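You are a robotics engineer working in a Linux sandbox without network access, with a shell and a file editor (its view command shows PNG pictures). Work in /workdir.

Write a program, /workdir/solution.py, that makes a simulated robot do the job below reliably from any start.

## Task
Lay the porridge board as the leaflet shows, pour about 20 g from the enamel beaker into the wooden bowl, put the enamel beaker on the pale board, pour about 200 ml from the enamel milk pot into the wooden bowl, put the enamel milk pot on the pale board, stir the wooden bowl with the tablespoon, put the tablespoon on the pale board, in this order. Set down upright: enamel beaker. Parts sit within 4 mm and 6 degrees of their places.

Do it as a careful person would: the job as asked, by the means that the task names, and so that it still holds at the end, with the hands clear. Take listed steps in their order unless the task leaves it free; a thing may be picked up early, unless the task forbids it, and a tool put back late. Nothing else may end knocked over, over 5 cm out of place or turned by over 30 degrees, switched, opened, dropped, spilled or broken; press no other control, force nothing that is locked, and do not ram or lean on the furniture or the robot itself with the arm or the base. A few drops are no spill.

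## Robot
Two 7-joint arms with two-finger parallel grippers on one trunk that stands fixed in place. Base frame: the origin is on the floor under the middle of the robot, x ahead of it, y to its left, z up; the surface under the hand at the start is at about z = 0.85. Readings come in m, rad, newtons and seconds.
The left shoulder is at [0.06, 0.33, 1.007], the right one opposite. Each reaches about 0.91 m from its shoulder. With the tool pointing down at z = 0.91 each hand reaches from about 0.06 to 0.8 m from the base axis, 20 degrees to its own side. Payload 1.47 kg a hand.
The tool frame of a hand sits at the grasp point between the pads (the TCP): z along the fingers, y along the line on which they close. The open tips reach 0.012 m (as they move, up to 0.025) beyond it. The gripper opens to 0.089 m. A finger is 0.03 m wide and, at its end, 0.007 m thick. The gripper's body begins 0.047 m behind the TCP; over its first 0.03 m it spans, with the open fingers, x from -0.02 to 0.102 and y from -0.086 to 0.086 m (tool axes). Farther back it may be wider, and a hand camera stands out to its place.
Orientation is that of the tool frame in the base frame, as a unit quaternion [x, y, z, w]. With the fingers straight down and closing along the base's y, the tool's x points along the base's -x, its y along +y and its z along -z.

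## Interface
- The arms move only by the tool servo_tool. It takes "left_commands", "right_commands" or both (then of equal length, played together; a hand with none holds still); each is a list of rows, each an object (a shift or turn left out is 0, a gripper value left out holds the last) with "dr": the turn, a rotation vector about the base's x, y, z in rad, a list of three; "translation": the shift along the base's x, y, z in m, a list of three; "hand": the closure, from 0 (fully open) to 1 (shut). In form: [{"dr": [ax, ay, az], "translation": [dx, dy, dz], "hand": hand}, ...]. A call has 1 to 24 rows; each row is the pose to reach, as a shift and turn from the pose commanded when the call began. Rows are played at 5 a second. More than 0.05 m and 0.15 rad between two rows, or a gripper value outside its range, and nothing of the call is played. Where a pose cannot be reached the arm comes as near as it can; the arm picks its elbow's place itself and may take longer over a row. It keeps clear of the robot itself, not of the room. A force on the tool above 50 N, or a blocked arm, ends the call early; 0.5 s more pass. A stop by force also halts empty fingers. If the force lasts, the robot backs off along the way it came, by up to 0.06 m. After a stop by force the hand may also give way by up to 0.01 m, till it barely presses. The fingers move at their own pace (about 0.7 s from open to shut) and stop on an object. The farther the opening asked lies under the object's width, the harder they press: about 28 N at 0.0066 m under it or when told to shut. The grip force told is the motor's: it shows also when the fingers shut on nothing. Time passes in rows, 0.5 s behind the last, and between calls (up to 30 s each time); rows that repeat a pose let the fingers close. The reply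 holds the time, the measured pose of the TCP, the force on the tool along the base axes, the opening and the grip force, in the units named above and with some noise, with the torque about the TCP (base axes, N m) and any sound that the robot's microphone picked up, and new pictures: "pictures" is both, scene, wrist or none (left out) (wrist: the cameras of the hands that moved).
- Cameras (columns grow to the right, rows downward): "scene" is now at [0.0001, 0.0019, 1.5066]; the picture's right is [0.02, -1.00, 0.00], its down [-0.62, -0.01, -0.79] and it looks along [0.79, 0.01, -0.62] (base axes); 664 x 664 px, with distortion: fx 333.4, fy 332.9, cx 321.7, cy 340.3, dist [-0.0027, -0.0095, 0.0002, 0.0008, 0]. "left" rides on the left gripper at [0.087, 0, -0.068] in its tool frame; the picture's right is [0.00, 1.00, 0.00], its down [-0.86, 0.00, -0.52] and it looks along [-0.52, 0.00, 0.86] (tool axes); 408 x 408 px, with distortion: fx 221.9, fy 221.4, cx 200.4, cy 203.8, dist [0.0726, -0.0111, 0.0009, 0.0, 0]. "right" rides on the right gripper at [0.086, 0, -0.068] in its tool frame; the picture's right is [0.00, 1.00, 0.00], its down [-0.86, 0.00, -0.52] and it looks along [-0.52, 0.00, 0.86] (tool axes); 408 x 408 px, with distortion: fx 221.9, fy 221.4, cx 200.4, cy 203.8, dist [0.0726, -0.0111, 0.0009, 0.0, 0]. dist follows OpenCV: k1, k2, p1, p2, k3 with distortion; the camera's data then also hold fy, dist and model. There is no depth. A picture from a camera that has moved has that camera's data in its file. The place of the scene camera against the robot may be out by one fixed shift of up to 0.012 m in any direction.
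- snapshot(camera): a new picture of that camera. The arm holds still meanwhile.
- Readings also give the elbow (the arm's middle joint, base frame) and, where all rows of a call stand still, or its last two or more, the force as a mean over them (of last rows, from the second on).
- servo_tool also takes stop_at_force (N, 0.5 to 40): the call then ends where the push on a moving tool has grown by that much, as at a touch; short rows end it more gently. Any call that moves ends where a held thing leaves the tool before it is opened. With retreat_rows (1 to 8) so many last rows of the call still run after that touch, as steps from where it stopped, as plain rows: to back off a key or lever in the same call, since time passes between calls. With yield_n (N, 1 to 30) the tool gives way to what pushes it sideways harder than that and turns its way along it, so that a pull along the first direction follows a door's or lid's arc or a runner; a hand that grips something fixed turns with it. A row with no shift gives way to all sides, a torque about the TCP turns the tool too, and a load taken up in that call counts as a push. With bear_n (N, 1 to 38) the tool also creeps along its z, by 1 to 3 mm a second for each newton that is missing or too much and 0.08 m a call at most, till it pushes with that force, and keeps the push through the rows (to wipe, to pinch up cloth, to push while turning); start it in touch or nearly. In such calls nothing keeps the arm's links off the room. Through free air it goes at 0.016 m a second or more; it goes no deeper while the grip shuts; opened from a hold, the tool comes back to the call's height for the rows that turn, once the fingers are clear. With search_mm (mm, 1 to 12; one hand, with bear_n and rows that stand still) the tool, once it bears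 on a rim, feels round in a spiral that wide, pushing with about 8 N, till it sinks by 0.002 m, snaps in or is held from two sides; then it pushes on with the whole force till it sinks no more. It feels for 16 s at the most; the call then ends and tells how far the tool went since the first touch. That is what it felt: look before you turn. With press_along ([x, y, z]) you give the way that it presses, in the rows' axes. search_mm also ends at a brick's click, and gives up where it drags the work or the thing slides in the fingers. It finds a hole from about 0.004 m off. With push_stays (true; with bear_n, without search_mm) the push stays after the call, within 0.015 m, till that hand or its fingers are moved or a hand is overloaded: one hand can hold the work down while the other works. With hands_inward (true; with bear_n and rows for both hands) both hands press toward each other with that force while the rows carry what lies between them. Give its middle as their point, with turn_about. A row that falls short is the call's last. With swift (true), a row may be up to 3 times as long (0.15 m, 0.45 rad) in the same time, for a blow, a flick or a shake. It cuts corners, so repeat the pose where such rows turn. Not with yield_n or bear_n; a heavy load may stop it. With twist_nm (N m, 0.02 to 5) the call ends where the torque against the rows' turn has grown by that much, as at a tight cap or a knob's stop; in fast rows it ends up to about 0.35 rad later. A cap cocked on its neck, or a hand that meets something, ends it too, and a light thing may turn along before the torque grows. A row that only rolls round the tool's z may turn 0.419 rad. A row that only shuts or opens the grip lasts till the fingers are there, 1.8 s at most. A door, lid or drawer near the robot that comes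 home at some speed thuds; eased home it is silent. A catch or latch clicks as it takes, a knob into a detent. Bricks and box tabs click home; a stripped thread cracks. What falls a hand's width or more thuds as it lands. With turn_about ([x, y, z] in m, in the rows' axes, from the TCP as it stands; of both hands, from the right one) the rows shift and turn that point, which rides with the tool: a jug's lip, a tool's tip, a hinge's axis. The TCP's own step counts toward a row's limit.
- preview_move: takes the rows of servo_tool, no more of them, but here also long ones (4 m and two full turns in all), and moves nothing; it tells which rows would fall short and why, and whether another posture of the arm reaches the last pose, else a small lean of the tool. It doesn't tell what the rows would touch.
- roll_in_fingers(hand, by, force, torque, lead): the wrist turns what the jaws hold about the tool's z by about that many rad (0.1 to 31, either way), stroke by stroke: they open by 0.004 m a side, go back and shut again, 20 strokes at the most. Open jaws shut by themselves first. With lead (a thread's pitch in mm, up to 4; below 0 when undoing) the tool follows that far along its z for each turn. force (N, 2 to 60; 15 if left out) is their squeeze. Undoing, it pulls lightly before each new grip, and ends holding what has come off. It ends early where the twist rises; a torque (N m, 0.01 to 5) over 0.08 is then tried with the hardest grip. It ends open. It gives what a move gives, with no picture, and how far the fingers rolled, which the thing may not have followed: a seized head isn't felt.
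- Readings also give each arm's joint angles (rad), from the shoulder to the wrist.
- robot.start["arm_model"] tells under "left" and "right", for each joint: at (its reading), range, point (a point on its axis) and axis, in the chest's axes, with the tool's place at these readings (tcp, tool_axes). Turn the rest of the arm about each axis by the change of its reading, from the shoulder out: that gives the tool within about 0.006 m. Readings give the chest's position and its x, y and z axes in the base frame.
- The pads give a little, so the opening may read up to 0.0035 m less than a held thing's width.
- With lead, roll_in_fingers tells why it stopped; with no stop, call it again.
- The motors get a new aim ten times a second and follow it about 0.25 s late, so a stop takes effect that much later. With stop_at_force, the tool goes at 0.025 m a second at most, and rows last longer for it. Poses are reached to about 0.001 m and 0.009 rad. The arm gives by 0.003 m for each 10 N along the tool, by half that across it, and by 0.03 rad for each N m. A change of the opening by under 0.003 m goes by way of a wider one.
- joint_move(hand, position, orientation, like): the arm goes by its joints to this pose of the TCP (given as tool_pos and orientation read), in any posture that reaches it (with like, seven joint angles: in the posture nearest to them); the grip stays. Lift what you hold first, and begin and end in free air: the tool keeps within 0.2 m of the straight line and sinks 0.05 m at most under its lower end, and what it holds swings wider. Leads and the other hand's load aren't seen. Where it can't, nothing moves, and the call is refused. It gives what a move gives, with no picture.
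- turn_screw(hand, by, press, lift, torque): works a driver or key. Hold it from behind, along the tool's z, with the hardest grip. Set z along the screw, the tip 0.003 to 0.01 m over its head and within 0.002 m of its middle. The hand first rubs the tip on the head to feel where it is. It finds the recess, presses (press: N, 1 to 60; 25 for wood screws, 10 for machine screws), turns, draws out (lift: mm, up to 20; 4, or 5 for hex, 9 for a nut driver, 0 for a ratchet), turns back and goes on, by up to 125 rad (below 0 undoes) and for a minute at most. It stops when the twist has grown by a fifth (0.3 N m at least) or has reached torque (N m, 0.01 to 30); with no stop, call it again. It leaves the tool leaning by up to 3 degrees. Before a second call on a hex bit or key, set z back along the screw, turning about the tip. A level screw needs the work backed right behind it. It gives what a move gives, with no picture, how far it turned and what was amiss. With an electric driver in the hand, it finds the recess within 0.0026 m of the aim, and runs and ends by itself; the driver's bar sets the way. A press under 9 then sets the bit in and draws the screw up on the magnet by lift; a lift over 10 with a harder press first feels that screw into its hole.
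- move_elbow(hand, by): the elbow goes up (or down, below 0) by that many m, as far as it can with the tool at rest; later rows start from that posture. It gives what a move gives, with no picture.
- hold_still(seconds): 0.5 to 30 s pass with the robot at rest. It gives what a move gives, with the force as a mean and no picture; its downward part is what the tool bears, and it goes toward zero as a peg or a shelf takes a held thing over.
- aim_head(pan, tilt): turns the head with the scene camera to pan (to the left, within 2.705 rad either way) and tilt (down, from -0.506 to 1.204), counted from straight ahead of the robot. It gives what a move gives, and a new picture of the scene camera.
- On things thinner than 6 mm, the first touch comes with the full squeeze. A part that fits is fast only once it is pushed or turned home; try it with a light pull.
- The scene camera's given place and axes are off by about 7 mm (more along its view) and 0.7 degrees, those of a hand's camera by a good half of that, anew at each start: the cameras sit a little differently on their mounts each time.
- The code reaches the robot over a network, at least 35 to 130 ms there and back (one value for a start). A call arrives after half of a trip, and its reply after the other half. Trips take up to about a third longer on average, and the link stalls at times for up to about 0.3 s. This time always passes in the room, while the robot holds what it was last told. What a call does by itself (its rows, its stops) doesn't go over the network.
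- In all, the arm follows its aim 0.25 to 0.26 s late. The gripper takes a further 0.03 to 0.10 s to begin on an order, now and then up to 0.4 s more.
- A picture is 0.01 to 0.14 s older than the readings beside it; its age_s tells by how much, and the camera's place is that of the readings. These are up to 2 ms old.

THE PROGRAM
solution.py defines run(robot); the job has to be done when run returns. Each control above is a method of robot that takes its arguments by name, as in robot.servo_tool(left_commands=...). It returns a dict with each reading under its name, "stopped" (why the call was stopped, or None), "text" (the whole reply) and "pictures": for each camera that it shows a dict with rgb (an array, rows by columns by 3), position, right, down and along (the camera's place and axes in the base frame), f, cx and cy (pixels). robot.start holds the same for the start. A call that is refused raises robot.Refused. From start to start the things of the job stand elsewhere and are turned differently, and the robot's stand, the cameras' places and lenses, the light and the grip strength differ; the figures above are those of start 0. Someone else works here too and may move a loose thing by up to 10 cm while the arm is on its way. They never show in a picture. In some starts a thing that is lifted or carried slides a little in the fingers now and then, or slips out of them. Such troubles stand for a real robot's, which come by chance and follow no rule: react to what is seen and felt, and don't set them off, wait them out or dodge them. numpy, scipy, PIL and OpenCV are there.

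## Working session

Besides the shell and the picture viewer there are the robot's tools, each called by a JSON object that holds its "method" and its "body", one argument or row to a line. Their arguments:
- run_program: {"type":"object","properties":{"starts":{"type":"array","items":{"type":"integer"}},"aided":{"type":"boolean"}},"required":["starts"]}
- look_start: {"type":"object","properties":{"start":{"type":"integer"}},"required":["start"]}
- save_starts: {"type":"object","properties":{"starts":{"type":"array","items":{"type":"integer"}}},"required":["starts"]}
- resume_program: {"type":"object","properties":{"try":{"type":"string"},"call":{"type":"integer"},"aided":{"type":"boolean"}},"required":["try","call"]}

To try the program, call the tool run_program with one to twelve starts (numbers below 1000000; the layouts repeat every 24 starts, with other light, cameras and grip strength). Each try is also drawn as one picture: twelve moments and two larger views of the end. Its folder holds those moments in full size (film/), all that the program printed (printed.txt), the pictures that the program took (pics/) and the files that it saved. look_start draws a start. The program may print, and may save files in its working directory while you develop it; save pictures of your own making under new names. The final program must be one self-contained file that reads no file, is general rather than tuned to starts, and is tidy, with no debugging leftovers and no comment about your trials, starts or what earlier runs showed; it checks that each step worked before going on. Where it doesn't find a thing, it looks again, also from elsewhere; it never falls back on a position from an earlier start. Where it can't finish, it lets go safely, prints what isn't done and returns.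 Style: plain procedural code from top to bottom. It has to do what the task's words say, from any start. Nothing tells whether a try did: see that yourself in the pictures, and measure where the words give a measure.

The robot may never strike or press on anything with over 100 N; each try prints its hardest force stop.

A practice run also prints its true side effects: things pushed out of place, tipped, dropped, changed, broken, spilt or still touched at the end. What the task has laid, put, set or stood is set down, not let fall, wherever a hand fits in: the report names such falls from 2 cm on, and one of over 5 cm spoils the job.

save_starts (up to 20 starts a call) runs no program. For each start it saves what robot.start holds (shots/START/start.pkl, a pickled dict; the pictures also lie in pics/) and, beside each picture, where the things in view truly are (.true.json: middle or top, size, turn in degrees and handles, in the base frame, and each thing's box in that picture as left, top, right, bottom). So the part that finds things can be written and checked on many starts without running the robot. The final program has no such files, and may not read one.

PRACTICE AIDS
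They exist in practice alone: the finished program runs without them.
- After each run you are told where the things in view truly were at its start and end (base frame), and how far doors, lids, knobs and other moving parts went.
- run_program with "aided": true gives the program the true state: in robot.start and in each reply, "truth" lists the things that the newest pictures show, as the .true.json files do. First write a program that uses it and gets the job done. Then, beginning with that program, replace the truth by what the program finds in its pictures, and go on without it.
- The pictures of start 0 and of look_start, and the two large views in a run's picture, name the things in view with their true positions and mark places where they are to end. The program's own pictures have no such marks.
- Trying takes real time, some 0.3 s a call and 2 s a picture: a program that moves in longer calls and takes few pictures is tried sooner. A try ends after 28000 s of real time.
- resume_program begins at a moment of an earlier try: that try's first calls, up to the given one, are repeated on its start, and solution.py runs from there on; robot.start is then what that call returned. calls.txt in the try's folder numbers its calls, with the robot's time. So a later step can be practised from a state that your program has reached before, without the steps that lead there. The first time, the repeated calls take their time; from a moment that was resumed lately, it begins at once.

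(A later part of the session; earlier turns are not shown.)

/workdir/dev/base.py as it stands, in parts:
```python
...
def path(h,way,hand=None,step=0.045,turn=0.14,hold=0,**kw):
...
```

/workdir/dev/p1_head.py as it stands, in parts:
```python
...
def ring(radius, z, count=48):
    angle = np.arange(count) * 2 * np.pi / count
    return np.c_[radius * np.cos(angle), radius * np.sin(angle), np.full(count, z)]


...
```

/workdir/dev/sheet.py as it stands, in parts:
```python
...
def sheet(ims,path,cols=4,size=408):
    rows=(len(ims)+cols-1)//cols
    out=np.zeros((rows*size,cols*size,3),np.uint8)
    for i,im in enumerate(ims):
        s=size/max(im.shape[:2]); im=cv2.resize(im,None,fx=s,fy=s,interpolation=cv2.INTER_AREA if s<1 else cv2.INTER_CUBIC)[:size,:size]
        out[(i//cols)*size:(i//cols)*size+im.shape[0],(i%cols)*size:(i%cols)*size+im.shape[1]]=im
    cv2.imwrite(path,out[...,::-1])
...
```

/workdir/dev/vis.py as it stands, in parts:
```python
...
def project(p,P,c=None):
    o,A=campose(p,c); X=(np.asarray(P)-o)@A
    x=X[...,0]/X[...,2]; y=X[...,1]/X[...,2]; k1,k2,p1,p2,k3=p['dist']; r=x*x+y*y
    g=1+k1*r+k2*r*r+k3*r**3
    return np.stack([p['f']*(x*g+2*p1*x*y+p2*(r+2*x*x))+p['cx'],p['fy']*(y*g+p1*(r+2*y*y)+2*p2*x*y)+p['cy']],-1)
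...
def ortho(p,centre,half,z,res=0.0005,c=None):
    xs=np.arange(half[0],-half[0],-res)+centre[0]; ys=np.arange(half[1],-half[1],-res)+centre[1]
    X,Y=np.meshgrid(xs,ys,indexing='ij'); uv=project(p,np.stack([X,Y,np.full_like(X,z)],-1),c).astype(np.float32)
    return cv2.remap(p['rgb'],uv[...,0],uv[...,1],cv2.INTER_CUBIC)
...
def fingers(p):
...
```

{"method": "run_program", "body": {
  "starts": [1,5,8,16],
  "aided": true
}}

```text
start 1: the program ran to its end; ended at 81 s after 37 calls; force stops 0; side effects: none; picture: runs/013_start1/film.png
truly, at the start (base frame, m): porridge board middle [0.503, 0.03, 0.858], turned -89.0 degrees; wooden bowl middle [0.536, 0.273, 0.882], turned -96.0 degrees; raspberry jar middle [0.726, 0.312, 0.887], turned -164.0 degrees; hazelnut jar middle [0.678, 0.051, 0.881], turned -172.0 degrees; enamel beaker middle [0.68, -0.033, 0.893], turned -67.0 degrees; pale board top [0.72, 0.235, 0.861], turned -90.0 degrees; enamel milk pot middle [0.54, -0.22, 0.9], turned 150.0 degrees; tablespoon middle [0.625, -0.367, 0.859], turned 2.0 degrees
truly, at the end (base frame, m): porridge board middle [0.503, 0.03, 0.858], turned -89.0 degrees; wooden bowl middle [0.536, 0.273, 0.882], turned -96.0 degrees; raspberry jar middle [0.726, 0.312, 0.887], turned -164.0 degrees; hazelnut jar middle [0.678, 0.051, 0.881], turned -172.0 degrees; enamel beaker middle [0.68, -0.033, 0.893], turned -67.0 degrees; pale board top [0.72, 0.235, 0.861], turned -90.0 degrees; enamel milk pot middle [0.54, -0.22, 0.9], turned 150.0 degrees; tablespoon middle [0.625, -0.367, 0.859], turned 2.0 degrees; strawberry middle [0.613, 0.572, 0.889], turned -154.0 degrees
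truly, parts that move: left hot plate heat dial turns from 210 (shut) to 0 (open) degrees: 210 at the start, 210 to 210 on the way, 210 at the end
wall start 7465.807317733765
{'porridge board': ([0.503, 0.03, 0.858], -89.0, 0), 'wooden bowl': ([0.536, 0.273, 0.882], -96.0, 0), 'raspberry jar': ([0.726, 0.312, 0.887], -164.0, 0), 'hazelnut jar': ([0.678, 0.051, 0.881], -172.0, 16), 'enamel beaker': ([0.68, -0.033, 0.893], -67.0, 0), 'pale board': (None, -90.0, None), 'enamel milk pot': ([0.54, -0.22, 0.9], 150.0, 0), 'tablespoon': ([0.625, -0.367, 0.859], 2.0, 0), 'strawberry': ([0.613, 0.572, 0.889], -154.0, 10)}
[0.0, 0.0, 0.01] [-0.03, 0.01, -0.02]
[38|47] chose left None cost 0.12 room 0.142 arm 0.304 margin 0.78 jerk 0.10 reach 0.384 of 15
[41|54] chose left None cost 0.14 room 0.085 arm 0.225 margin 0.90 jerk 0.17 reach 0.466 of 15
[44|61] chose left None cost 0.34 room 0.098 arm 0.215 margin 0.50 jerk 0.27 reach 0.311 of 15
[48|67] chose left None cost 0.11 room 0.095 arm 0.224 margin 0.48 jerk 0.09 reach 0.286 of 18
[50|73] chose left None cost 0.13 room 0.094 arm 0.231 margin 0.61 jerk 0.25 reach 0.446 of 18
[52|76] chose left None cost 0.04 room 0.102 arm 0.228 margin 1.10 jerk 0.08 reach 0.454 of 19
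[54|80] chose left None cost 0.03 room 0.097 arm 0.219 margin 1.11 jerk 0.05 reach 0.442 of 18
[55|85] chose left None cost 0.07 room 0.097 arm 0.220 margin 1.12 jerk 0.09 reach 0.489 of 19
[62|95] chose right None cost 0.14 room 0.122 arm 0.275 margin 0.80 jerk 0.11 reach 0.408 of 15
[64|102] chose right None cost 0.14 room 0.085 arm 0.187 margin 0.98 jerk 0.18 reach 0.471 of 15
[67|108] chose right None cost 0.34 room 0.095 arm 0.187 margin 0.62 jerk 0.29 reach 0.359 of 15
[70|115] chose right None cost 0.26 room 0.097 arm 0.204 margin 0.81 jerk 0.32 reach 0.461 of 17
[73|122] chose right None cost 0.15 room 0.060 arm 0.203 margin 0.64 jerk 0.26 reach 0.306 of 19
[76|128] chose right None cost 0.05 room 0.059 arm 0.234 margin 0.66 jerk 0.08 reach 0.354 of 18
wall end 7606.683132410049

start 5: the program ran to its end; ended at 87 s after 37 calls; force stops 0; side effects: none; picture: runs/013_start5/film.png
truly, at the start (base frame, m): porridge board middle [0.499, 0.011, 0.858], turned -87.0 degrees; wooden bowl middle [0.514, 0.251, 0.882], turned -91.0 degrees; raspberry jar middle [0.691, -0.02, 0.874], turned 4.0 degrees; hazelnut jar middle [0.725, 0.112, 0.887], turned 149.0 degrees; enamel beaker middle [0.69, -0.203, 0.893], turned -11.0 degrees; pale board top [0.724, 0.187, 0.861], turned -91.0 degrees; enamel milk pot middle [0.508, -0.223, 0.9], turned 83.0 degrees; tablespoon middle [0.593, -0.365, 0.859], turned 168.0 degrees
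truly, at the end (base frame, m): porridge board middle [0.499, 0.011, 0.858], turned -87.0 degrees; wooden bowl middle [0.514, 0.251, 0.882], turned -91.0 degrees; raspberry jar middle [0.691, -0.02, 0.874], turned 4.0 degrees; hazelnut jar middle [0.725, 0.112, 0.887], turned 149.0 degrees; enamel beaker middle [0.69, -0.203, 0.893], turned -11.0 degrees; pale board top [0.724, 0.187, 0.861], turned -91.0 degrees; enamel milk pot middle [0.508, -0.223, 0.9], turned 83.0 degrees; tablespoon middle [0.593, -0.365, 0.859], turned 168.0 degrees; strawberry middle [0.613, 0.522, 0.889], turned -154.0 degrees; strawberry middle [0.632, 0.549, 0.909], turned -66.0 degrees
truly, parts that move: left hot plate heat dial turns from 210 (shut) to 0 (open) degrees: 210 at the start, 210 to 210 on the way, 210 at the end
wall start 7466.084646463394
{'porridge board': ([0.499, 0.011, 0.858], -87.0, 0), 'wooden bowl': ([0.514, 0.251, 0.882], -91.0, 0), 'raspberry jar': ([0.691, -0.02, 0.874], 4.0, 90), 'hazelnut jar': ([0.725, 0.112, 0.887], 149.0, 0), 'enamel beaker': ([0.69, -0.203, 0.893], -11.0, 0), 'pale board': (None, -91.0, None), 'enamel milk pot': ([0.508, -0.223, 0.9], 83.0, 0), 'tablespoon': ([0.593, -0.365, 0.859], 168.0, 0), 'strawberry': ([0.632, 0.549, 0.909], -66.0, 71)}
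[0.0, -0.02, 0.03] [0.03, -0.01, -0.04]
[38|52] chose left None cost 0.13 room 0.138 arm 0.295 margin 0.78 jerk 0.11 reach 0.388 of 15
[41|59] chose left None cost 0.14 room 0.079 arm 0.226 margin 0.92 jerk 0.17 reach 0.463 of 15
[43|65] chose left None cost 0.34 room 0.089 arm 0.215 margin 0.53 jerk 0.28 reach 0.325 of 15
[47|72] chose left None cost 0.11 room 0.095 arm 0.219 margin 0.46 jerk 0.10 reach 0.272 of 16
[49|78] chose left None cost 0.82 room 0.092 arm 0.223 margin 0.55 jerk 0.49 reach 0.491 of 18
[53|84] chose left None cost 0.03 room 0.110 arm 0.223 margin 1.27 jerk 0.05 reach 0.477 of 18
[55|90] chose left None cost 0.02 room 0.109 arm 0.221 margin 1.16 jerk 0.04 reach 0.453 of 18
[56|93] chose left None cost 0.15 room 0.078 arm 0.220 margin 1.18 jerk 0.15 reach 0.589 of 15
[65|108] chose right None cost 0.13 room 0.112 arm 0.272 margin 0.79 jerk 0.11 reach 0.397 of 15
[68|116] chose right None cost 0.14 room 0.060 arm 0.189 margin 0.94 jerk 0.18 reach 0.465 of 15
[72|122] chose right None cost 0.34 room 0.076 arm 0.187 margin 0.57 jerk 0.28 reach 0.342 of 15
[76|132] chose right None cost 0.17 room 0.063 arm 0.190 margin 0.70 jerk 0.24 reach 0.421 of 14
[78|138] chose right None cost 0.12 room 0.060 arm 0.195 margin 0.50 jerk 0.22 reach 0.267 of 16
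[80|144] chose right None cost 0.05 room 0.059 arm 0.222 margin 0.52 jerk 0.10 reach 0.328 of 17
wall end 7625.556439876556

start 8: the program ran to its end; ended at 88 s after 37 calls; force stops 0; side effects: none; picture: runs/013_start8/film.png
truly, at the start (base frame, m): porridge board middle [0.519, 0.044, 0.858], turned -89.0 degrees; wooden bowl middle [0.487, 0.306, 0.882], turned 12.0 degrees; raspberry jar middle [0.789, 0.197, 0.887], turned 61.0 degrees; hazelnut jar middle [0.601, 0.327, 0.874], turned 95.0 degrees; enamel beaker middle [0.674, -0.121, 0.893], turned -168.0 degrees; pale board top [0.72, 0.235, 0.861], turned -90.0 degrees; enamel milk pot middle [0.523, -0.207, 0.9], turned 100.0 degrees; tablespoon middle [0.506, -0.358, 0.859], turned 16.0 degrees
truly, at the end (base frame, m): porridge board middle [0.519, 0.044, 0.858], turned -89.0 degrees; wooden bowl middle [0.487, 0.306, 0.882], turned 12.0 degrees; raspberry jar middle [0.789, 0.197, 0.887], turned 61.0 degrees; hazelnut jar middle [0.601, 0.327, 0.874], turned 95.0 degrees; enamel beaker middle [0.674, -0.121, 0.893], turned -168.0 degrees; pale board top [0.72, 0.235, 0.861], turned -90.0 degrees; enamel milk pot middle [0.523, -0.207, 0.9], turned 100.0 degrees; tablespoon middle [0.506, -0.358, 0.859], turned 16.0 degrees; strawberry middle [0.613, 0.572, 0.889], turned -154.0 degrees
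truly, parts that move: left hot plate heat dial turns from 210 (shut) to 0 (open) degrees: 210 at the start, 210 to 210 on the way, 210 at the end
wall start 7465.667311191559
{'porridge board': ([0.519, 0.044, 0.858], -89.0, 0), 'wooden bowl': ([0.487, 0.306, 0.882], 12.0, 0), 'raspberry jar': ([0.789, 0.197, 0.887], 61.0, 0), 'hazelnut jar': ([0.601, 0.327, 0.874], 95.0, 90), 'enamel beaker': ([0.674, -0.121, 0.893], -168.0, 0), 'pale board': (None, -90.0, None), 'enamel milk pot': ([0.523, -0.207, 0.9], 100.0, 0), 'tablespoon': ([0.506, -0.358, 0.859], 16.0, 0), 'strawberry': ([0.613, 0.572, 0.889], -154.0, 10)}
[0.01, 0.05, 0.07] [0.04, 0.03, -0.05]
[38|46] chose left None cost 0.12 room 0.145 arm 0.288 margin 0.80 jerk 0.10 reach 0.391 of 15
[41|53] chose left None cost 0.14 room 0.090 arm 0.230 margin 0.92 jerk 0.17 reach 0.480 of 15
[44|59] chose left None cost 0.34 room 0.101 arm 0.220 margin 0.50 jerk 0.28 reach 0.305 of 15
[48|66] chose left None cost 0.12 room 0.095 arm 0.228 margin 0.39 jerk 0.09 reach 0.250 of 14
[50|71] chose left None cost 0.22 room 0.091 arm 0.226 margin 0.48 jerk 0.29 reach 0.514 of 17
[53|77] chose left None cost 0.17 room 0.090 arm 0.224 margin 0.71 jerk 0.22 reach 0.332 of 20
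[56|82] chose left None cost 0.10 room 0.088 arm 0.218 margin 0.75 jerk 0.25 reach 0.442 of 18
[58|87] chose left None cost 0.11 room 0.090 arm 0.220 margin 1.12 jerk 0.11 reach 0.529 of 17
[66|101] chose right None cost 0.15 room 0.113 arm 0.272 margin 0.82 jerk 0.12 reach 0.425 of 15
[70|109] chose right None cost 0.14 room 0.065 arm 0.184 margin 1.04 jerk 0.18 reach 0.488 of 14
[73|117] chose right None cost 0.34 room 0.079 arm 0.183 margin 0.68 jerk 0.29 reach 0.375 of 15
[78|125] chose right None cost 0.15 room 0.066 arm 0.195 margin 0.81 jerk 0.23 reach 0.426 of 15
[81|133] chose right None cost 0.11 room 0.060 arm 0.201 margin 0.56 jerk 0.21 reach 0.284 of 20
[83|140] chose right None cost 0.02 room 0.070 arm 0.266 margin 0.47 jerk 0.03 reach 0.262 of 16
wall end 7616.202982664108

start 16: the program crashed; ended at 10 s after 5 calls; force stops 0; side effects: none; picture: runs/013_start16/film.png
truly, at the start (base frame, m): porridge board middle [0.507, 0.154, 0.858], turned -90.0 degrees; wooden bowl middle [0.5, 0.407, 0.882], turned -75.0 degrees; raspberry jar middle [0.771, 0.225, 0.887], turned -1.0 degrees; hazelnut jar middle [0.678, 0.337, 0.887], turned 133.0 degrees; enamel beaker middle [0.69, 0.092, 0.893], turned -171.0 degrees; enamel milk pot middle [0.526, -0.127, 0.9], turned -121.0 degrees; tablespoon middle [0.689, -0.21, 0.859], turned 81.0 degrees; trivet middle [0.605, -0.425, 0.859], turned -86.0 degrees; kitchen scale tare button middle [0.501, -0.7, 0.869], slid to -0.0 (shut 0.0, open 0.002); kitchen scale middle [0.59, -0.65, 0.859], turned -93.0 degrees
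truly, at the end (base frame, m): porridge board middle [0.507, 0.154, 0.858], turned -90.0 degrees; wooden bowl middle [0.5, 0.407, 0.882], turned -75.0 degrees; raspberry jar middle [0.771, 0.225, 0.887], turned -1.0 degrees; hazelnut jar middle [0.678, 0.337, 0.887], turned 133.0 degrees; enamel beaker middle [0.69, 0.092, 0.893], turned -171.0 degrees; enamel milk pot middle [0.526, -0.127, 0.9], turned -121.0 degrees; tablespoon middle [0.689, -0.21, 0.859], turned 81.0 degrees; trivet middle [0.605, -0.425, 0.859], turned -86.0 degrees
truly, parts that move: kitchen scale tare button slides from 0 (shut) to 2 (open) mm: -0 at the start, -0 to -0 on the way, -0 at the end
wall start 7465.666561365128
{'porridge board': ([0.507, 0.154, 0.858], -90.0, 0), 'wooden bowl': ([0.5, 0.407, 0.882], -75.0, 0), 'raspberry jar': ([0.771, 0.225, 0.887], -1.0, 0), 'hazelnut jar': ([0.678, 0.337, 0.887], 133.0, 0), 'enamel beaker': ([0.69, 0.092, 0.893], -171.0, 0), 'enamel milk pot': ([0.526, -0.127, 0.9], -121.0, 0), 'tablespoon': ([0.689, -0.21, 0.859], 81.0, 0), 'trivet': ([0.605, -0.425, 0.859], -86.0, 0)}
wall end 7485.368074655533
Traceback (most recent call last):
  File "solution.py", line 415, in run
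    try: go()
         ~~^^
  File "solution.py", line 430, in go
    call('aim_head',pan=0.0,tilt=0.8); print(see_truth('scene','overview')); note_surroundings()
                                                                             ~~~~~~~~~~~~~~~~~^^
  File "solution.py", line 244, in note_surroundings
    origin = shift(*things[PALE][:2, 3], TABLE)
                    ~~~~~~^^^^^^
KeyError: 'pale board'
```

```bash
cd /workdir; cat > /tmp/t5.py <<'EOF'
import sys,pickle,numpy as np,cv2
sys.path.insert(0,'/workdir/dev'); from sheet import sheet
ims=[]
for s in (1,5,8,16):
    log,pics=pickle.load(open(f'/workdir/runs/013_start{s}/log.pkl','rb')); ims.append(pics[0]['rgb'][150:520,60:600].copy())
out=np.vstack([np.hstack(ims[:2]),np.hstack(ims[2:])]); cv2.imwrite('/tmp/m1.png',cv2.resize(out,None,fx=1.7,fy=1.7,interpolation=cv2.INTER_CUBIC)[...,::-1])
ims=[]
for s in (1,5,8):
    log,pics=pickle.load(open(f'/workdir/runs/013_start{s}/log.pkl','rb'))
    for i in (1,2,3,4,5,6,7,8,9,10,11,12,13,14):
        im=pics[i]['rgb'].copy(); cv2.putText(im,f"{s}/{i} {pics[i]['tag']}",(3,14),0,0.6,(255,255,0),1); ims.append(im)
sheet(ims,'/tmp/m0.png',7,280)
EOF
python3 /tmp/t5.py
```

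```text
(no output)
```

View /tmp/m1.png

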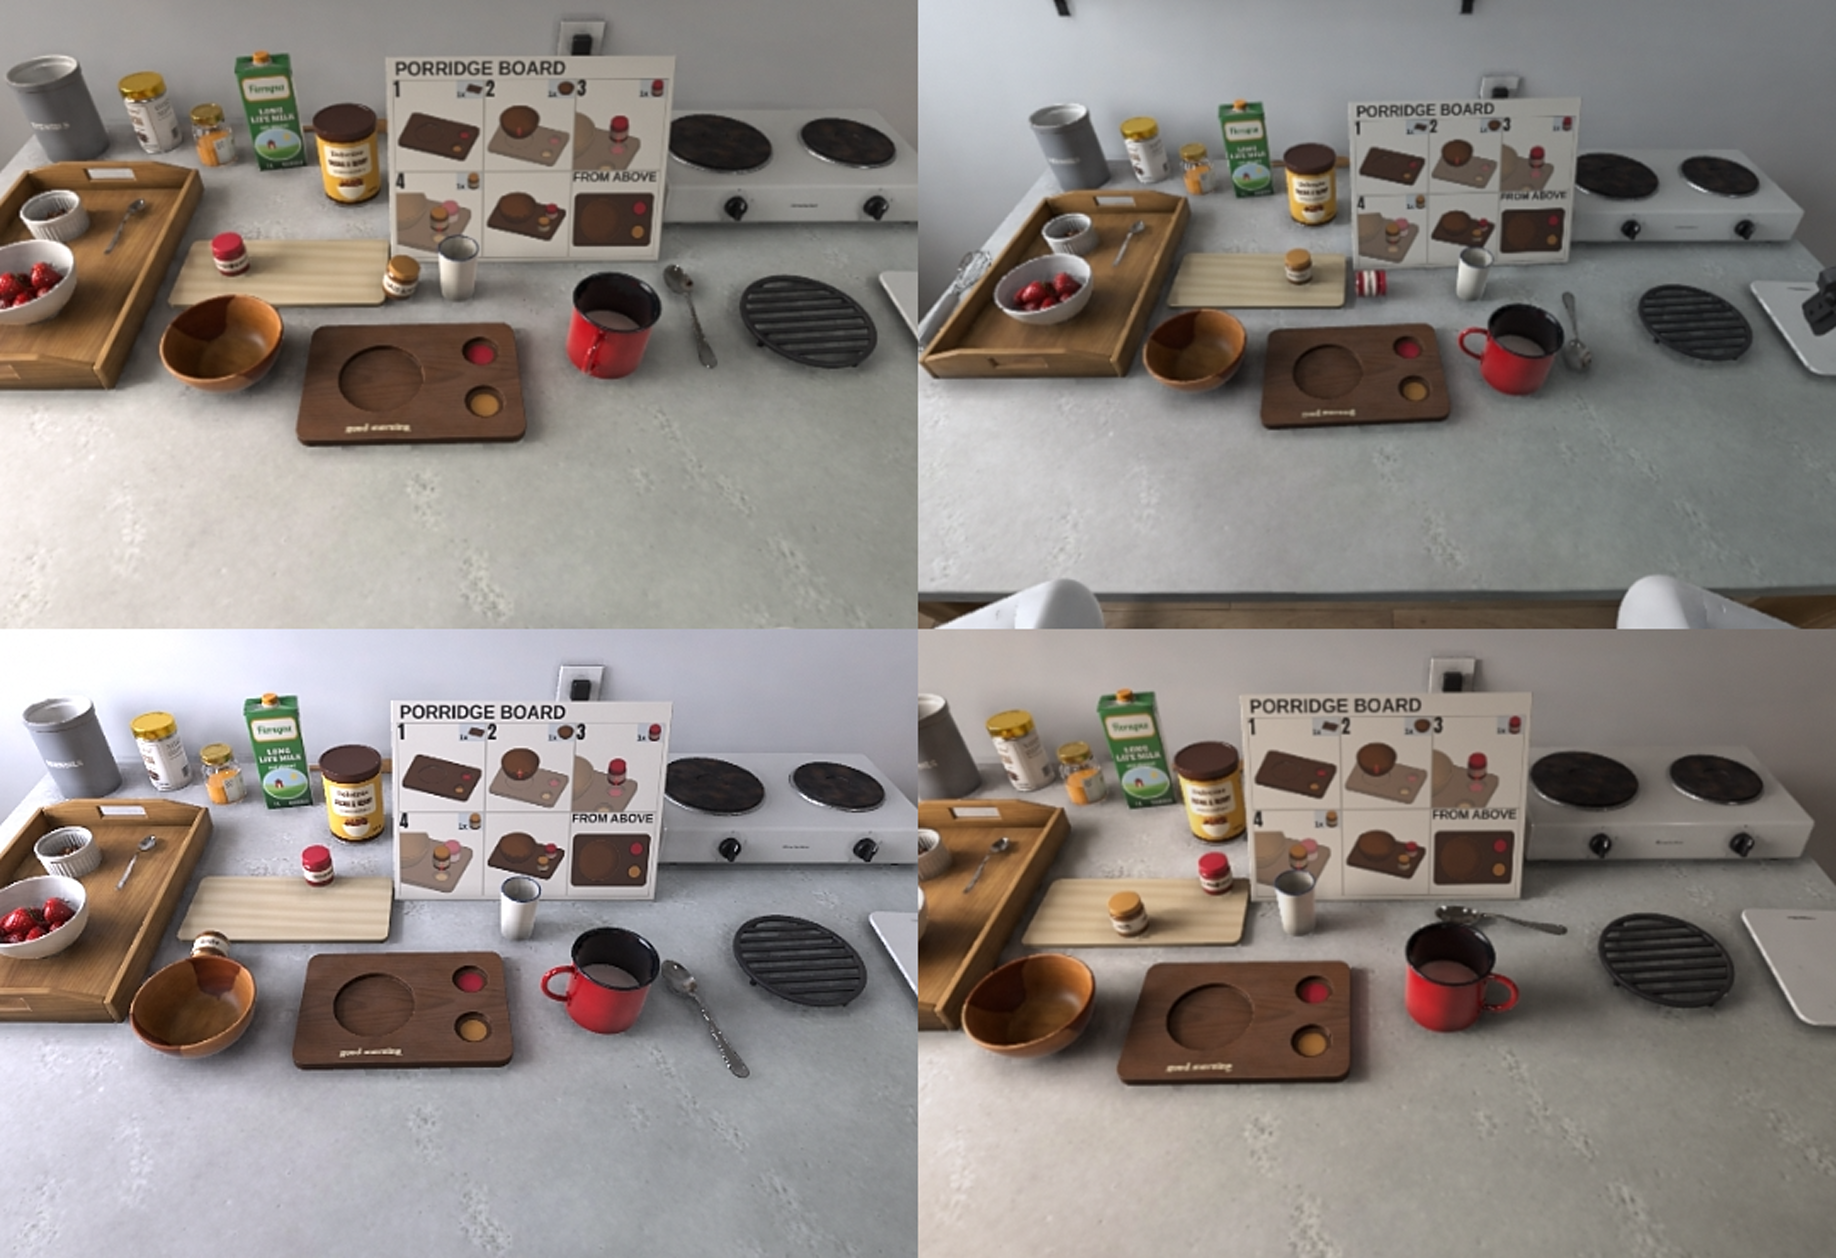

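View /tmp/m0.png

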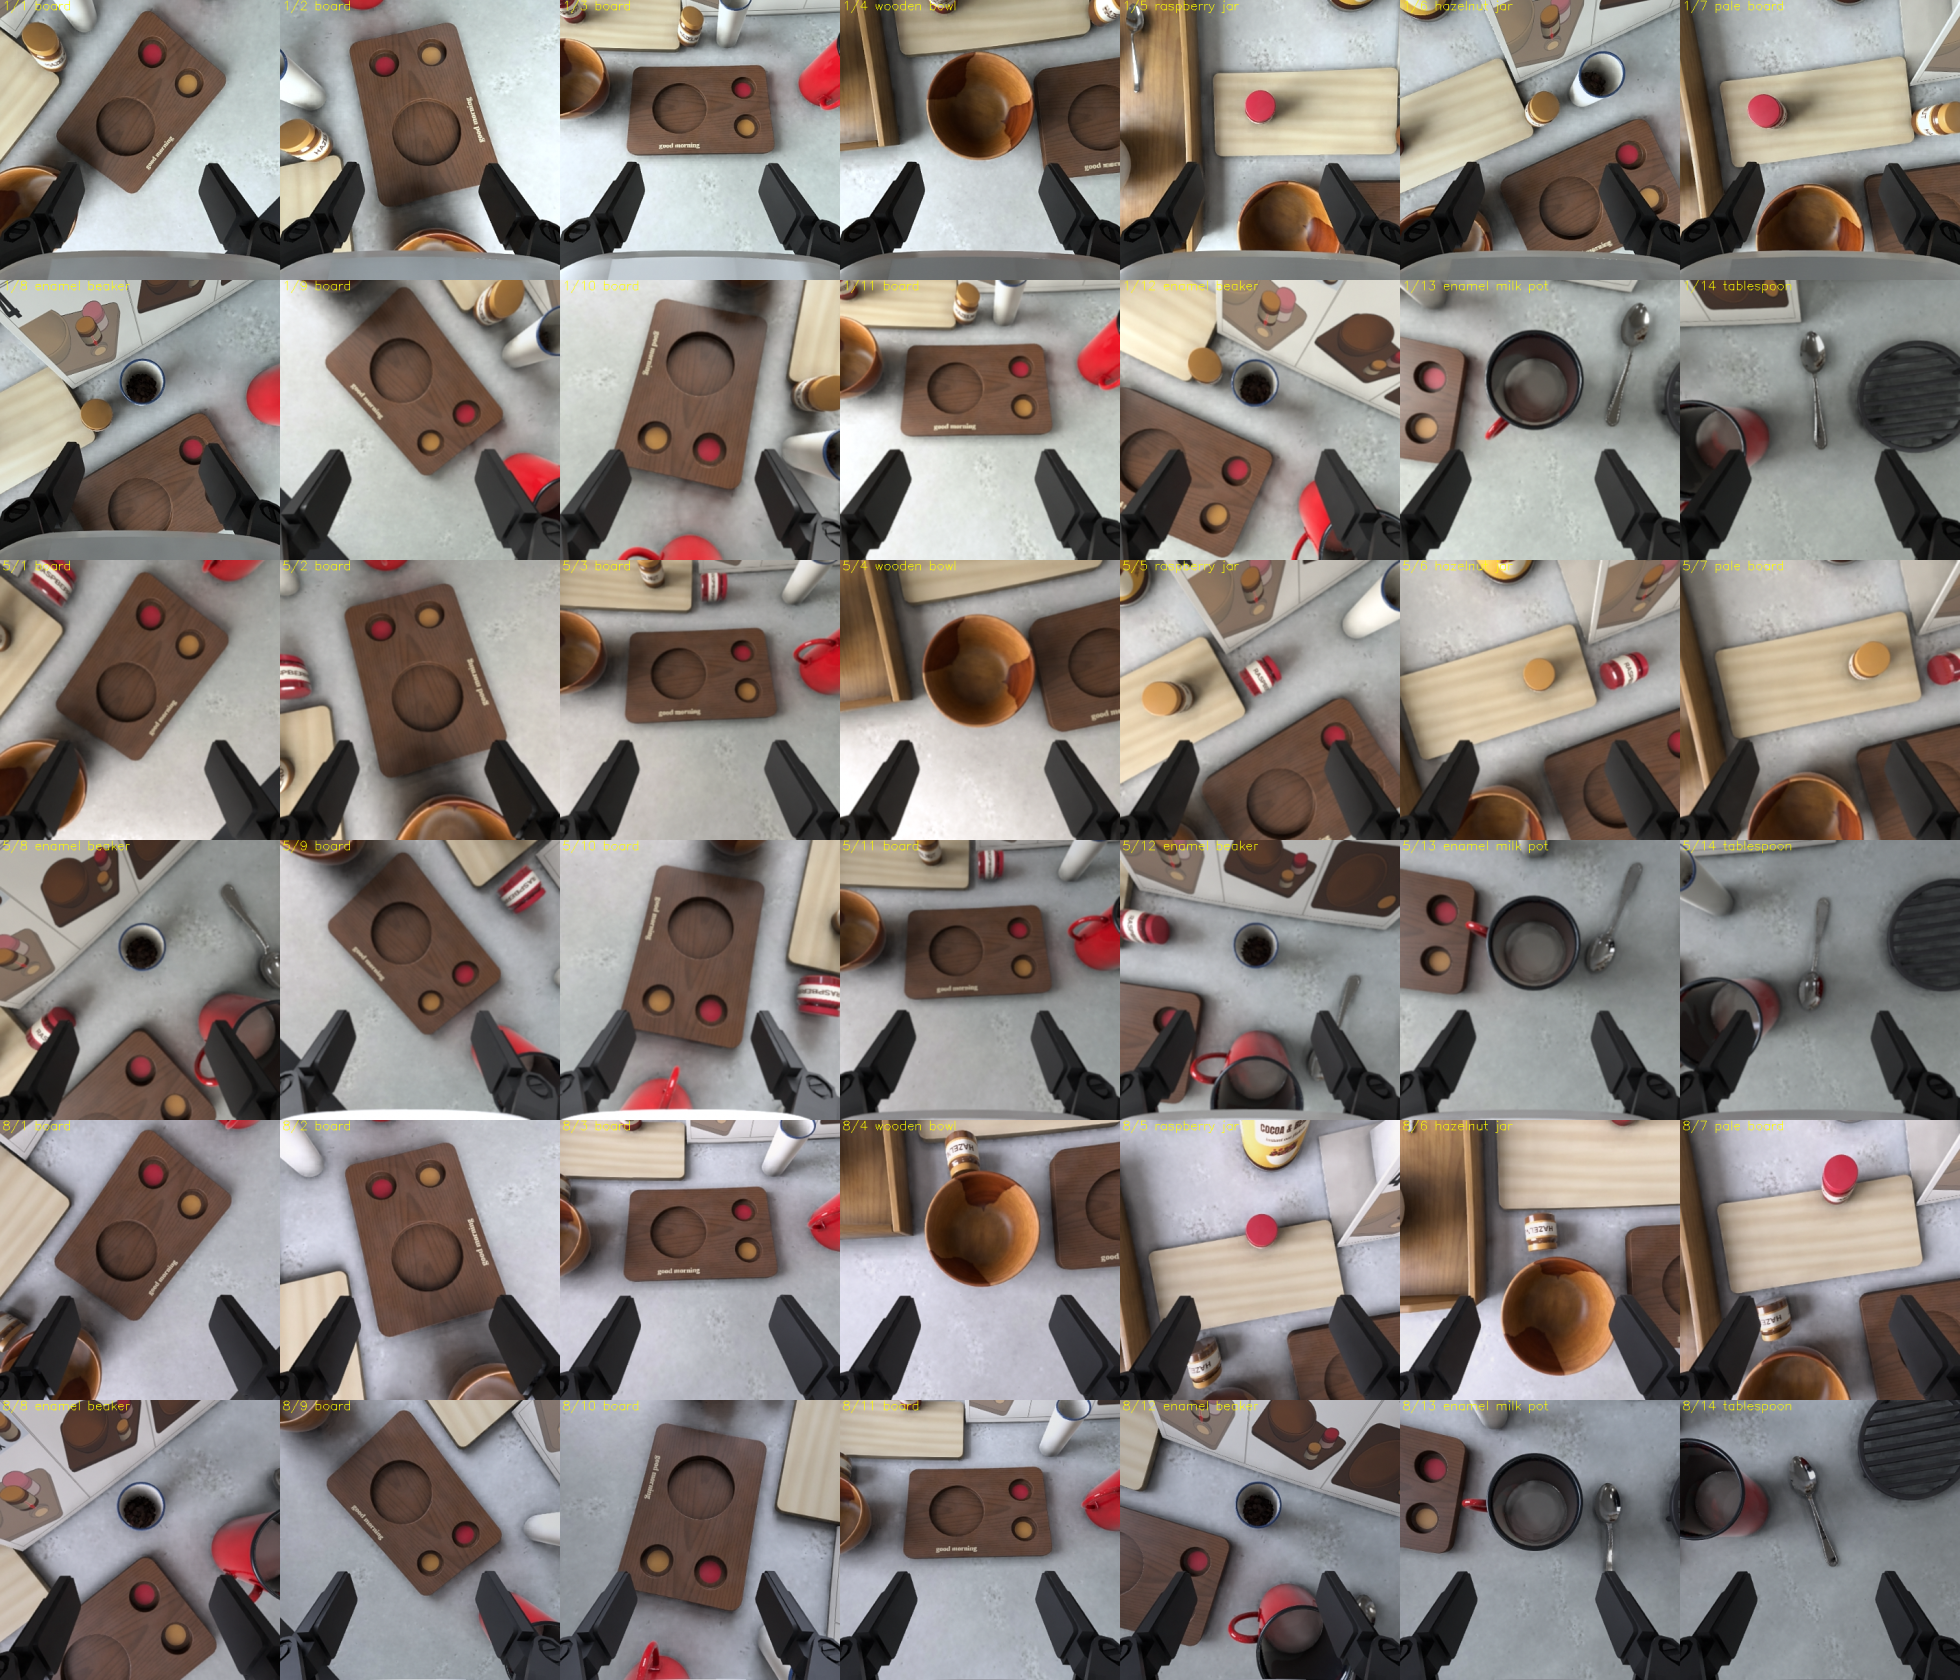

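```bash
cd /workdir; cat > dev/data.py <<'EOF'
import pickle,glob,json,numpy as np
def all_pictures(runs=('004_start0','006_start0','013_start1','013_start5','013_start8','013_start16'),shots=range(24)):
    for r in runs:
        log,pics=pickle.load(open(f'/workdir/runs/{r}/log.pkl','rb'))
        for i,p in enumerate(pics):
            p['id']=f'{r}/{i}'; yield p
    for s in shots:
        st=pickle.load(open(f'/workdir/shots/{s}/start.pkl','rb'))
        from scipy.spatial.transform import Rotation
        tool={}
        for h in ('left','right'):
            T=np.eye(4); T[:3,3]=st[h+'_tool_pos']; T[:3,:3]=Rotation.from_quat(st[h+'_orientation']).as_matrix(); tool[h]=T
        for c,p in st['pictures'].items():
            d=json.load(open(glob.glob(f'/workdir/shots/{s}/pics/*{c}.true.json')[0]))
            p=dict(p); p.update(cam=c,tag='start',truth=d if isinstance(d,list) else d.get('things'),tool=tool,width={h:st[h+'_width'] for h in tool},id=f'shot{s}/{c}'); yield p
EOF
python3 - <<'EOF'
import sys; sys.path.insert(0,'/workdir/dev')
from data import *
np.set_printoptions(precision=3,suppress=True,linewidth=170)
for p in all_pictures(runs=()):
    if p['cam']=='scene': print(p['id'],p['rgb'].shape,round(p['f']),p['dist'],p['position']) if p['id'][4:6] in('0/','1/','2/','3/','4/','5/') else 0
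    else:
        T=p['tool'][p['cam']]; A=np.c_[p['right'],p['down'],p['along']]
        print(p['id'],p['rgb'].shape[:2],round(p['f']),np.round(p['cy']),np.round(p['dist'][:2],2),(np.array(p['position'])-T[:3,3])@T[:3,:3],A[:,2]@T[:3,:3],(A[:,0]@T[:3,:3]))
import pickle
log,pics=pickle.load(open('/workdir/runs/004_start0/log.pkl','rb')); print(pics[0].keys())
EOF
```

```text
shot0/scene (664, 664, 3) 333 [-0.003 -0.009  0.     0.001  0.   ] [0.    0.002 1.507]
shot0/right (408, 408) 222 204.0 [ 0.07 -0.01] [ 0.086 -0.    -0.068] [-0.518 -0.001  0.855] [-0.001  1.    -0.   ]
shot0/left (408, 408) 222 204.0 [ 0.07 -0.01] [ 0.086 -0.    -0.069] [-0.518  0.     0.855] [-0.001  1.    -0.001]
shot1/scene (664, 664, 3) 368 [-0.003 -0.009  0.     0.001  0.   ] [-0.017  0.     1.481]
shot1/right (408, 408) 222 204.0 [ 0.07 -0.01] [ 0.087  0.    -0.068] [-0.518  0.001  0.855] [ 0.001  1.    -0.001]
shot1/left (408, 408) 222 204.0 [ 0.07 -0.01] [ 0.087 -0.    -0.069] [-0.518  0.001  0.855] [ 0.001  1.    -0.001]
shot2/scene (664, 664, 3) 306 [-0.003 -0.009  0.     0.001  0.   ] [-0.009 -0.009  1.491]
shot2/right (408, 408) 222 204.0 [ 0.07 -0.01] [ 0.086  0.001 -0.068] [-0.516  0.002  0.856] [-0.     1.    -0.002]
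shot2/left (408, 408) 222 204.0 [ 0.07 -0.01] [ 0.087  0.001 -0.068] [-0.516  0.002  0.857] [-0.     1.    -0.002]
shot3/scene (664, 664, 3) 348 [-0.003 -0.009  0.     0.001  0.   ] [-0.01  -0.003  1.489]
shot3/right (408, 408) 222 204.0 [ 0.07 -0.01] [ 0.087  0.    -0.068] [-0.517 -0.001  0.856] [-0.001  1.     0.001]
shot3/left (408, 408) 222 204.0 [ 0.07 -0.01] [ 0.087  0.    -0.069] [-0.517 -0.001  0.856] [-0.001  1.     0.001]
shot4/scene (664, 664, 3) 344 [-0.003 -0.009  0.     0.001  0.   ] [-0.009  0.008  1.491]
shot4/right (408, 408) 222 204.0 [ 0.07 -0.01] [ 0.087 -0.    -0.068] [-0.516  0.     0.857] [0.001 1.    0.   ]
shot4/left (408, 408) 222 204.0 [ 0.07 -0.01] [ 0.087 -0.    -0.068] [-0.516  0.     0.857] [ 0.  1. -0.]
shot5/scene (664, 664, 3) 300 [-0.003 -0.009  0.     0.001  0.   ] [-0.01  -0.007  1.49 ]
shot5/right (408, 408) 222 204.0 [ 0.07 -0.01] [ 0.087 -0.    -0.068] [-0.517 -0.     0.856] [0. 1. 0.]
shot5/left (408, 408) 222 204.0 [ 0.07 -0.01] [ 0.087 -0.001 -0.068] [-0.517 -0.     0.856] [-0.  1.  0.]
shot6/right (408, 408) 222 204.0 [ 0.07 -0.01] [ 0.086  0.    -0.068] [-0.517 -0.001  0.856] [-0.001  1.     0.001]
shot6/left (408, 408) 222 204.0 [ 0.07 -0.01] [ 0.086  0.    -0.069] [-0.516 -0.001  0.856] [-0.001  1.     0.001]
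shot7/right (408, 408) 222 204.0 [ 0.07 -0.01] [ 0.087 -0.    -0.068] [-0.517 -0.001  0.856] [0.001 1.    0.001]
shot7/left (408, 408) 222 204.0 [ 0.07 -0.01] [ 0.087 -0.    -0.069] [-0.517 -0.002  0.856] [0.    1.    0.002]
shot8/right (408, 408) 222 204.0 [ 0.07 -0.01] [ 0.087 -0.001 -0.068] [-0.516 -0.     0.856] [-0.  1.  0.]
shot8/left (408, 408) 222 204.0 [ 0.07 -0.01] [ 0.087 -0.001 -0.069] [-0.516 -0.     0.856] [0. 1. 0.]
shot9/right (408, 408) 222 204.0 [ 0.07 -0.01] [ 0.086 -0.001 -0.068] [-0.517 -0.     0.856] [0. 1. 0.]
shot9/left (408, 408) 222 204.0 [ 0.07 -0.01] [ 0.086 -0.001 -0.069] [-0.516  0.     0.857] [0.001 1.    0.   ]
shot10/right (408, 408) 222 204.0 [ 0.07 -0.01] [ 0.087 -0.    -0.068] [-0.516 -0.     0.857] [0.001 1.    0.001]
shot10/left (408, 408) 222 204.0 [ 0.07 -0.01] [ 0.087 -0.    -0.069] [-0.516 -0.     0.856] [0.001 1.    0.001]
shot11/right (408, 408) 222 204.0 [ 0.07 -0.01] [ 0.086  0.001 -0.068] [-0.517  0.     0.856] [-0.  1. -0.]
shot11/left (408, 408) 222 204.0 [ 0.07 -0.01] [ 0.086  0.001 -0.068] [-0.517  0.001  0.856] [ 0.  1. -0.]
shot12/right (408, 408) 222 204.0 [ 0.07 -0.01] [ 0.086 -0.001 -0.068] [-0.517 -0.     0.856] [0. 1. 0.]
shot12/left (408, 408) 222 204.0 [ 0.07 -0.01] [ 0.086 -0.001 -0.069] [-0.517  0.     0.856] [ 0.  1. -0.]
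shot13/right (408, 408) 222 204.0 [ 0.07 -0.01] [ 0.086 -0.    -0.068] [-0.517 -0.     0.856] [-0.002  1.    -0.001]
shot13/left (408, 408) 222 204.0 [ 0.07 -0.01] [ 0.086 -0.001 -0.068] [-0.517 -0.     0.856] [-0.001  1.    -0.   ]
shot14/right (408, 408) 222 204.0 [ 0.07 -0.01] [ 0.087  0.001 -0.068] [-0.516 -0.     0.857] [-0.001  1.    -0.   ]
shot14/left (408, 408) 222 204.0 [ 0.07 -0.01] [ 0.087  0.001 -0.069] [-0.516 -0.     0.857] [-0.002  1.    -0.001]
shot15/right (408, 408) 222 204.0 [ 0.07 -0.01] [ 0.087 -0.001 -0.068] [-0.519 -0.001  0.855] [-0.001  1.     0.001]
shot15/left (408, 408) 222 204.0 [ 0.07 -0.01] [ 0.087 -0.001 -0.069] [-0.519 -0.001  0.855] [-0.001  1.     0.001]
shot16/right (408, 408) 222 204.0 [ 0.07 -0.01] [ 0.087 -0.    -0.068] [-0.517 -0.001  0.856] [-0.001  1.     0.   ]
shot16/left (408, 408) 222 204.0 [ 0.07 -0.01] [ 0.086 -0.    -0.069] [-0.516 -0.     0.856] [-0.001  1.    -0.   ]
shot17/right (408, 408) 222 204.0 [ 0.07 -0.01] [ 0.086 -0.    -0.068] [-0.517  0.001  0.856] [ 0.     1.    -0.001]
shot17/left (408, 408) 222 204.0 [ 0.07 -0.01] [ 0.086  0.    -0.069] [-0.517  0.     0.856] [ 0.  1. -0.]
shot18/right (408, 408) 222 204.0 [ 0.07 -0.01] [ 0.087  0.001 -0.068] [-0.517  0.001  0.856] [ 0.001  1.    -0.   ]
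shot18/left (408, 408) 222 204.0 [ 0.07 -0.01] [ 0.087  0.001 -0.069] [-0.517  0.001  0.856] [ 0.001  1.    -0.   ]
shot19/right (408, 408) 222 204.0 [ 0.07 -0.01] [ 0.087  0.001 -0.068] [-0.518  0.001  0.856] [ 0.001  1.    -0.   ]
shot19/left (408, 408) 222 204.0 [ 0.07 -0.01] [ 0.086  0.001 -0.069] [-0.518  0.001  0.856] [ 0.002  1.    -0.   ]
shot20/right (408, 408) 222 204.0 [ 0.07 -0.01] [ 0.087  0.    -0.068] [-0.516 -0.001  0.856] [-0.  1.  0.]
shot20/left (408, 408) 222 204.0 [ 0.07 -0.01] [ 0.088 -0.    -0.069] [-0.517 -0.001  0.856] [-0.     1.     0.001]
shot21/right (408, 408) 222 204.0 [ 0.07 -0.01] [ 0.086  0.001 -0.068] [-0.515  0.     0.857] [-0.001  1.    -0.001]
shot21/left (408, 408) 222 204.0 [ 0.07 -0.01] [ 0.087  0.001 -0.069] [-0.516  0.001  0.857] [-0.     1.    -0.002]
shot22/right (408, 408) 222 204.0 [ 0.07 -0.01] [ 0.087 -0.001 -0.068] [-0.516 -0.001  0.856] [-0.001  1.    -0.   ]
shot22/left (408, 408) 222 204.0 [ 0.07 -0.01] [ 0.086 -0.001 -0.069] [-0.516 -0.001  0.856] [-0.001  1.     0.   ]
shot23/right (408, 408) 222 204.0 [ 0.07 -0.01] [ 0.087 -0.    -0.068] [-0.517 -0.     0.856] [-0.001  1.     0.   ]
shot23/left (408, 408) 222 204.0 [ 0.07 -0.01] [ 0.087 -0.    -0.068] [-0.517  0.001  0.856] [-0.     1.    -0.001]
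dict_keys(['position', 'right', 'down', 'along', 'f', 'cx', 'cy', 'fy', 'dist', 'model', 'age_s', 'rgb', 'cam', 'tag', 'truth', 'tool', 'width'])
```

```bash
cd /workdir; cat > /tmp/t6.py <<'EOF'
import sys; sys.path.insert(0,'/workdir/dev'); from vis import *; from data import *
from collections import defaultdict
def tones(rgb):
    L=np.log(cv2.GaussianBlur(rgb.astype(np.float32),(0,0),0.7)+8); T=np.stack([L[...,0]-L[...,1],L[...,1]-L[...,2],L.mean(2)],-1)
    s=T[::4,::4].reshape(-1,3); s=s[s[:,2]>np.log(60)]; m=np.zeros(2)
    for w in (0.12,0.08,0.05,0.05):
        k=np.exp(-0.5*((s[:,:2]-m)**2).sum(1)/w**2); m=k@s[:,:2]/k.sum()
    return T-np.r_[m,k@s[:,2]/k.sum()],m
S=defaultdict(list); casts=[]
for p in all_pictures():
    if not p['truth']: continue
    T,m=tones(p['rgb']); casts.append(m); H,W=T.shape[:2]; fm=fingers(p); o=np.array(p['position'])
    def add(k,P):
        if ((P-o)@np.array(p['along'])).min()<0.05: return
        uv=np.round(project(p,P)).astype(int); ok=(uv>3).all(1)&(uv<H-3).all(1)
        if ok.mean()<1 or fm[uv[:,1],uv[:,0]].any(): return
        S[k,p['cam']=='scene'].append(np.median(T[uv[:,1],uv[:,0]],0))
    for t in p['truth']:
        n=t['name']; c=np.array(t.get('centre',t.get('top'))); R=rz(np.radians(t['yaw'])); d=o-c; d[2]=0; d/=np.linalg.norm(d)
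        if t.get('tilt',0)>3: continue
        if n=='porridge board':
            for q in ((-0.12,0.07),(0.12,0),(0.04,0.07),(0.04,-0.07)): add('board',c+(ring(0.005,0.008,8,q))@R.T)
            if p['cam']!='scene' and p['id'].startswith(('013','004')): add('red disc',c+ring(0.005,0,8,(0.092,0.042))@R.T); add('yellow disc',c+ring(0.005,0,8,(0.092,-0.042))@R.T)
        if n=='pale board':
            for q in ((-0.1,0),(0,0),(0.1,0)): add('pale',c+ring(0.03,0,8,q)@R.T)
        if n=='wooden bowl':
            for q in ring(0.045,0.025,6): add('bowl',c+q+ring(0.003,0,4))
        if n.endswith('jar') and n[0] in 'rh' and p['cam']!='scene': add(n+' lid',c+ring(0.008,0.026,8))
        if n=='enamel milk pot' and np.linalg.norm((o-c)[:2])>0.15: add('pot wall',c-R[:,0]*0.02+0.05*d+ring(0.004,-0.01,8))
        if n=='enamel beaker' and np.linalg.norm((o-c)[:2])>0.1: add('beaker wall',c+0.025*d+ring(0.004,0,8))
print(np.percentile(casts,[0,5,50,95,100],axis=0))
for k in sorted(S):
    a=np.array(S[k]); print(k,len(a),*[np.round(np.percentile(a[:,i],[5,20,50,80,95]),2) for i in range(3)])
EOF
python3 /tmp/t6.py
```

```text
Traceback (most recent call last):
  File "/tmp/t6.py", line 19, in <module>
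    n=t['name']; c=np.array(t.get('centre',t.get('top'))); R=rz(np.radians(t['yaw'])); d=o-c; d[2]=0; d/=np.linalg.norm(d)
                                                                           ~^^^^^^^
KeyError: 'yaw'
```

```bash
cd /workdir; sed -i "s/        n=t\['name'\]; c=/        if 'yaw' not in t: continue\n        n=t['name']; c=/" /tmp/t6.py; python3 /tmp/t6.py
cat > /tmp/t7.py <<'EOF'
import sys; sys.path.insert(0,'/workdir/dev'); from vis import *; from sheet import sheet
ims=[]
def crop(run,i,c,half,z):
    log,pics=pickle.load(open(f'/workdir/runs/{run}/log.pkl','rb')); im=ortho(pics[i],c,(half,half),z,half/230); cv2.putText(im,f'{run} {i}',(3,14),0,0.5,(255,255,0),1); ims.append(im)
crop('013_start5',5,(0.691,-0.02),0.05,0.874); crop('013_start8',6,(0.601,0.327),0.05,0.874); crop('013_start1',2,(0.678,0.051),0.06,0.88); crop('013_start5',12,(0.691,-0.02),0.05,0.874)
crop('013_start1',14,(0.625,-0.367),0.115,0.858); crop('013_start5',14,(0.593,-0.365),0.115,0.858); crop('013_start8',14,(0.506,-0.358),0.115,0.858)
log,pics=pickle.load(open(f'/workdir/runs/004_start0/log.pkl','rb'))
for p in pics[36:41]: ims.append(p['rgb'])
sheet(ims,'/tmp/m0.png',4,460)
EOF
python3 /tmp/t7.py
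```

```text
[[-0.0546 -0.0583]
 [-0.0356 -0.0448]
 [-0.0069 -0.0059]
 [ 0.0512  0.0566]
 [ 0.0877  0.1081]]
('beaker wall', False) 75 [0.   0.01 0.02 0.03 0.05] [0.02 0.02 0.03 0.04 0.06] [-0.26 -0.02  0.13  0.28  0.3 ]
('beaker wall', True) 39 [0.   0.02 0.02 0.04 0.07] [0.01 0.04 0.05 0.06 0.08] [-0.77 -0.27 -0.04  0.16  0.3 ]
('board', False) 403 [0.24 0.27 0.29 0.31 0.33] [0.12 0.16 0.19 0.22 0.24] [-1.07 -0.87 -0.78 -0.69 -0.55]
('board', True) 156 [0.24 0.28 0.3  0.32 0.35] [0.15 0.19 0.21 0.24 0.28] [-1.16 -0.96 -0.81 -0.69 -0.58]
('bowl', False) 367 [0.28 0.36 0.46 0.56 0.72] [0.25 0.41 0.53 0.67 0.76] [-1.84 -1.55 -1.17 -0.83 -0.57]
('bowl', True) 234 [0.35 0.39 0.48 0.58 0.75] [0.35 0.5  0.58 0.68 0.75] [-1.81 -1.59 -1.24 -0.88 -0.57]
('hazelnut jar lid', False) 48 [0.26 0.28 0.29 0.31 0.32] [0.42 0.5  0.53 0.54 0.56] [-0.78 -0.34 -0.24 -0.16 -0.1 ]
('pale', False) 234 [0.06 0.07 0.08 0.1  0.17] [0.12 0.14 0.16 0.17 0.19] [-0.29 -0.1   0.03  0.15  0.27]
('pale', True) 129 [0.03 0.08 0.09 0.11 0.15] [0.01 0.14 0.17 0.19 0.21] [-0.28 -0.13 -0.01  0.06  0.13]
('pot wall', False) 64 [0.55 0.89 1.15 1.39 1.57] [-0.21 -0.14 -0.08 -0.04 -0.01] [-0.91 -0.81 -0.72 -0.55 -0.42]
('pot wall', True) 39 [0.89 1.06 1.2  1.27 1.32] [-0.1  -0.09 -0.07 -0.03 -0.02] [-0.96 -0.87 -0.82 -0.74 -0.66]
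('raspberry jar lid', False) 58 [0.57 1.05 1.13 1.17 1.21] [-0.28 -0.25 -0.23 -0.2  -0.11] [-0.71 -0.62 -0.56 -0.42 -0.34]
('red disc', False) 53 [0.91 1.13 1.19 1.22 1.24] [-0.27 -0.26 -0.25 -0.23 -0.17] [-0.9  -0.83 -0.77 -0.67 -0.5 ]
('yellow disc', False) 46 [0.29 0.31 0.32 0.33 0.34] [0.35 0.48 0.51 0.53 0.53] [-0.49 -0.45 -0.4  -0.35 -0.14]
```

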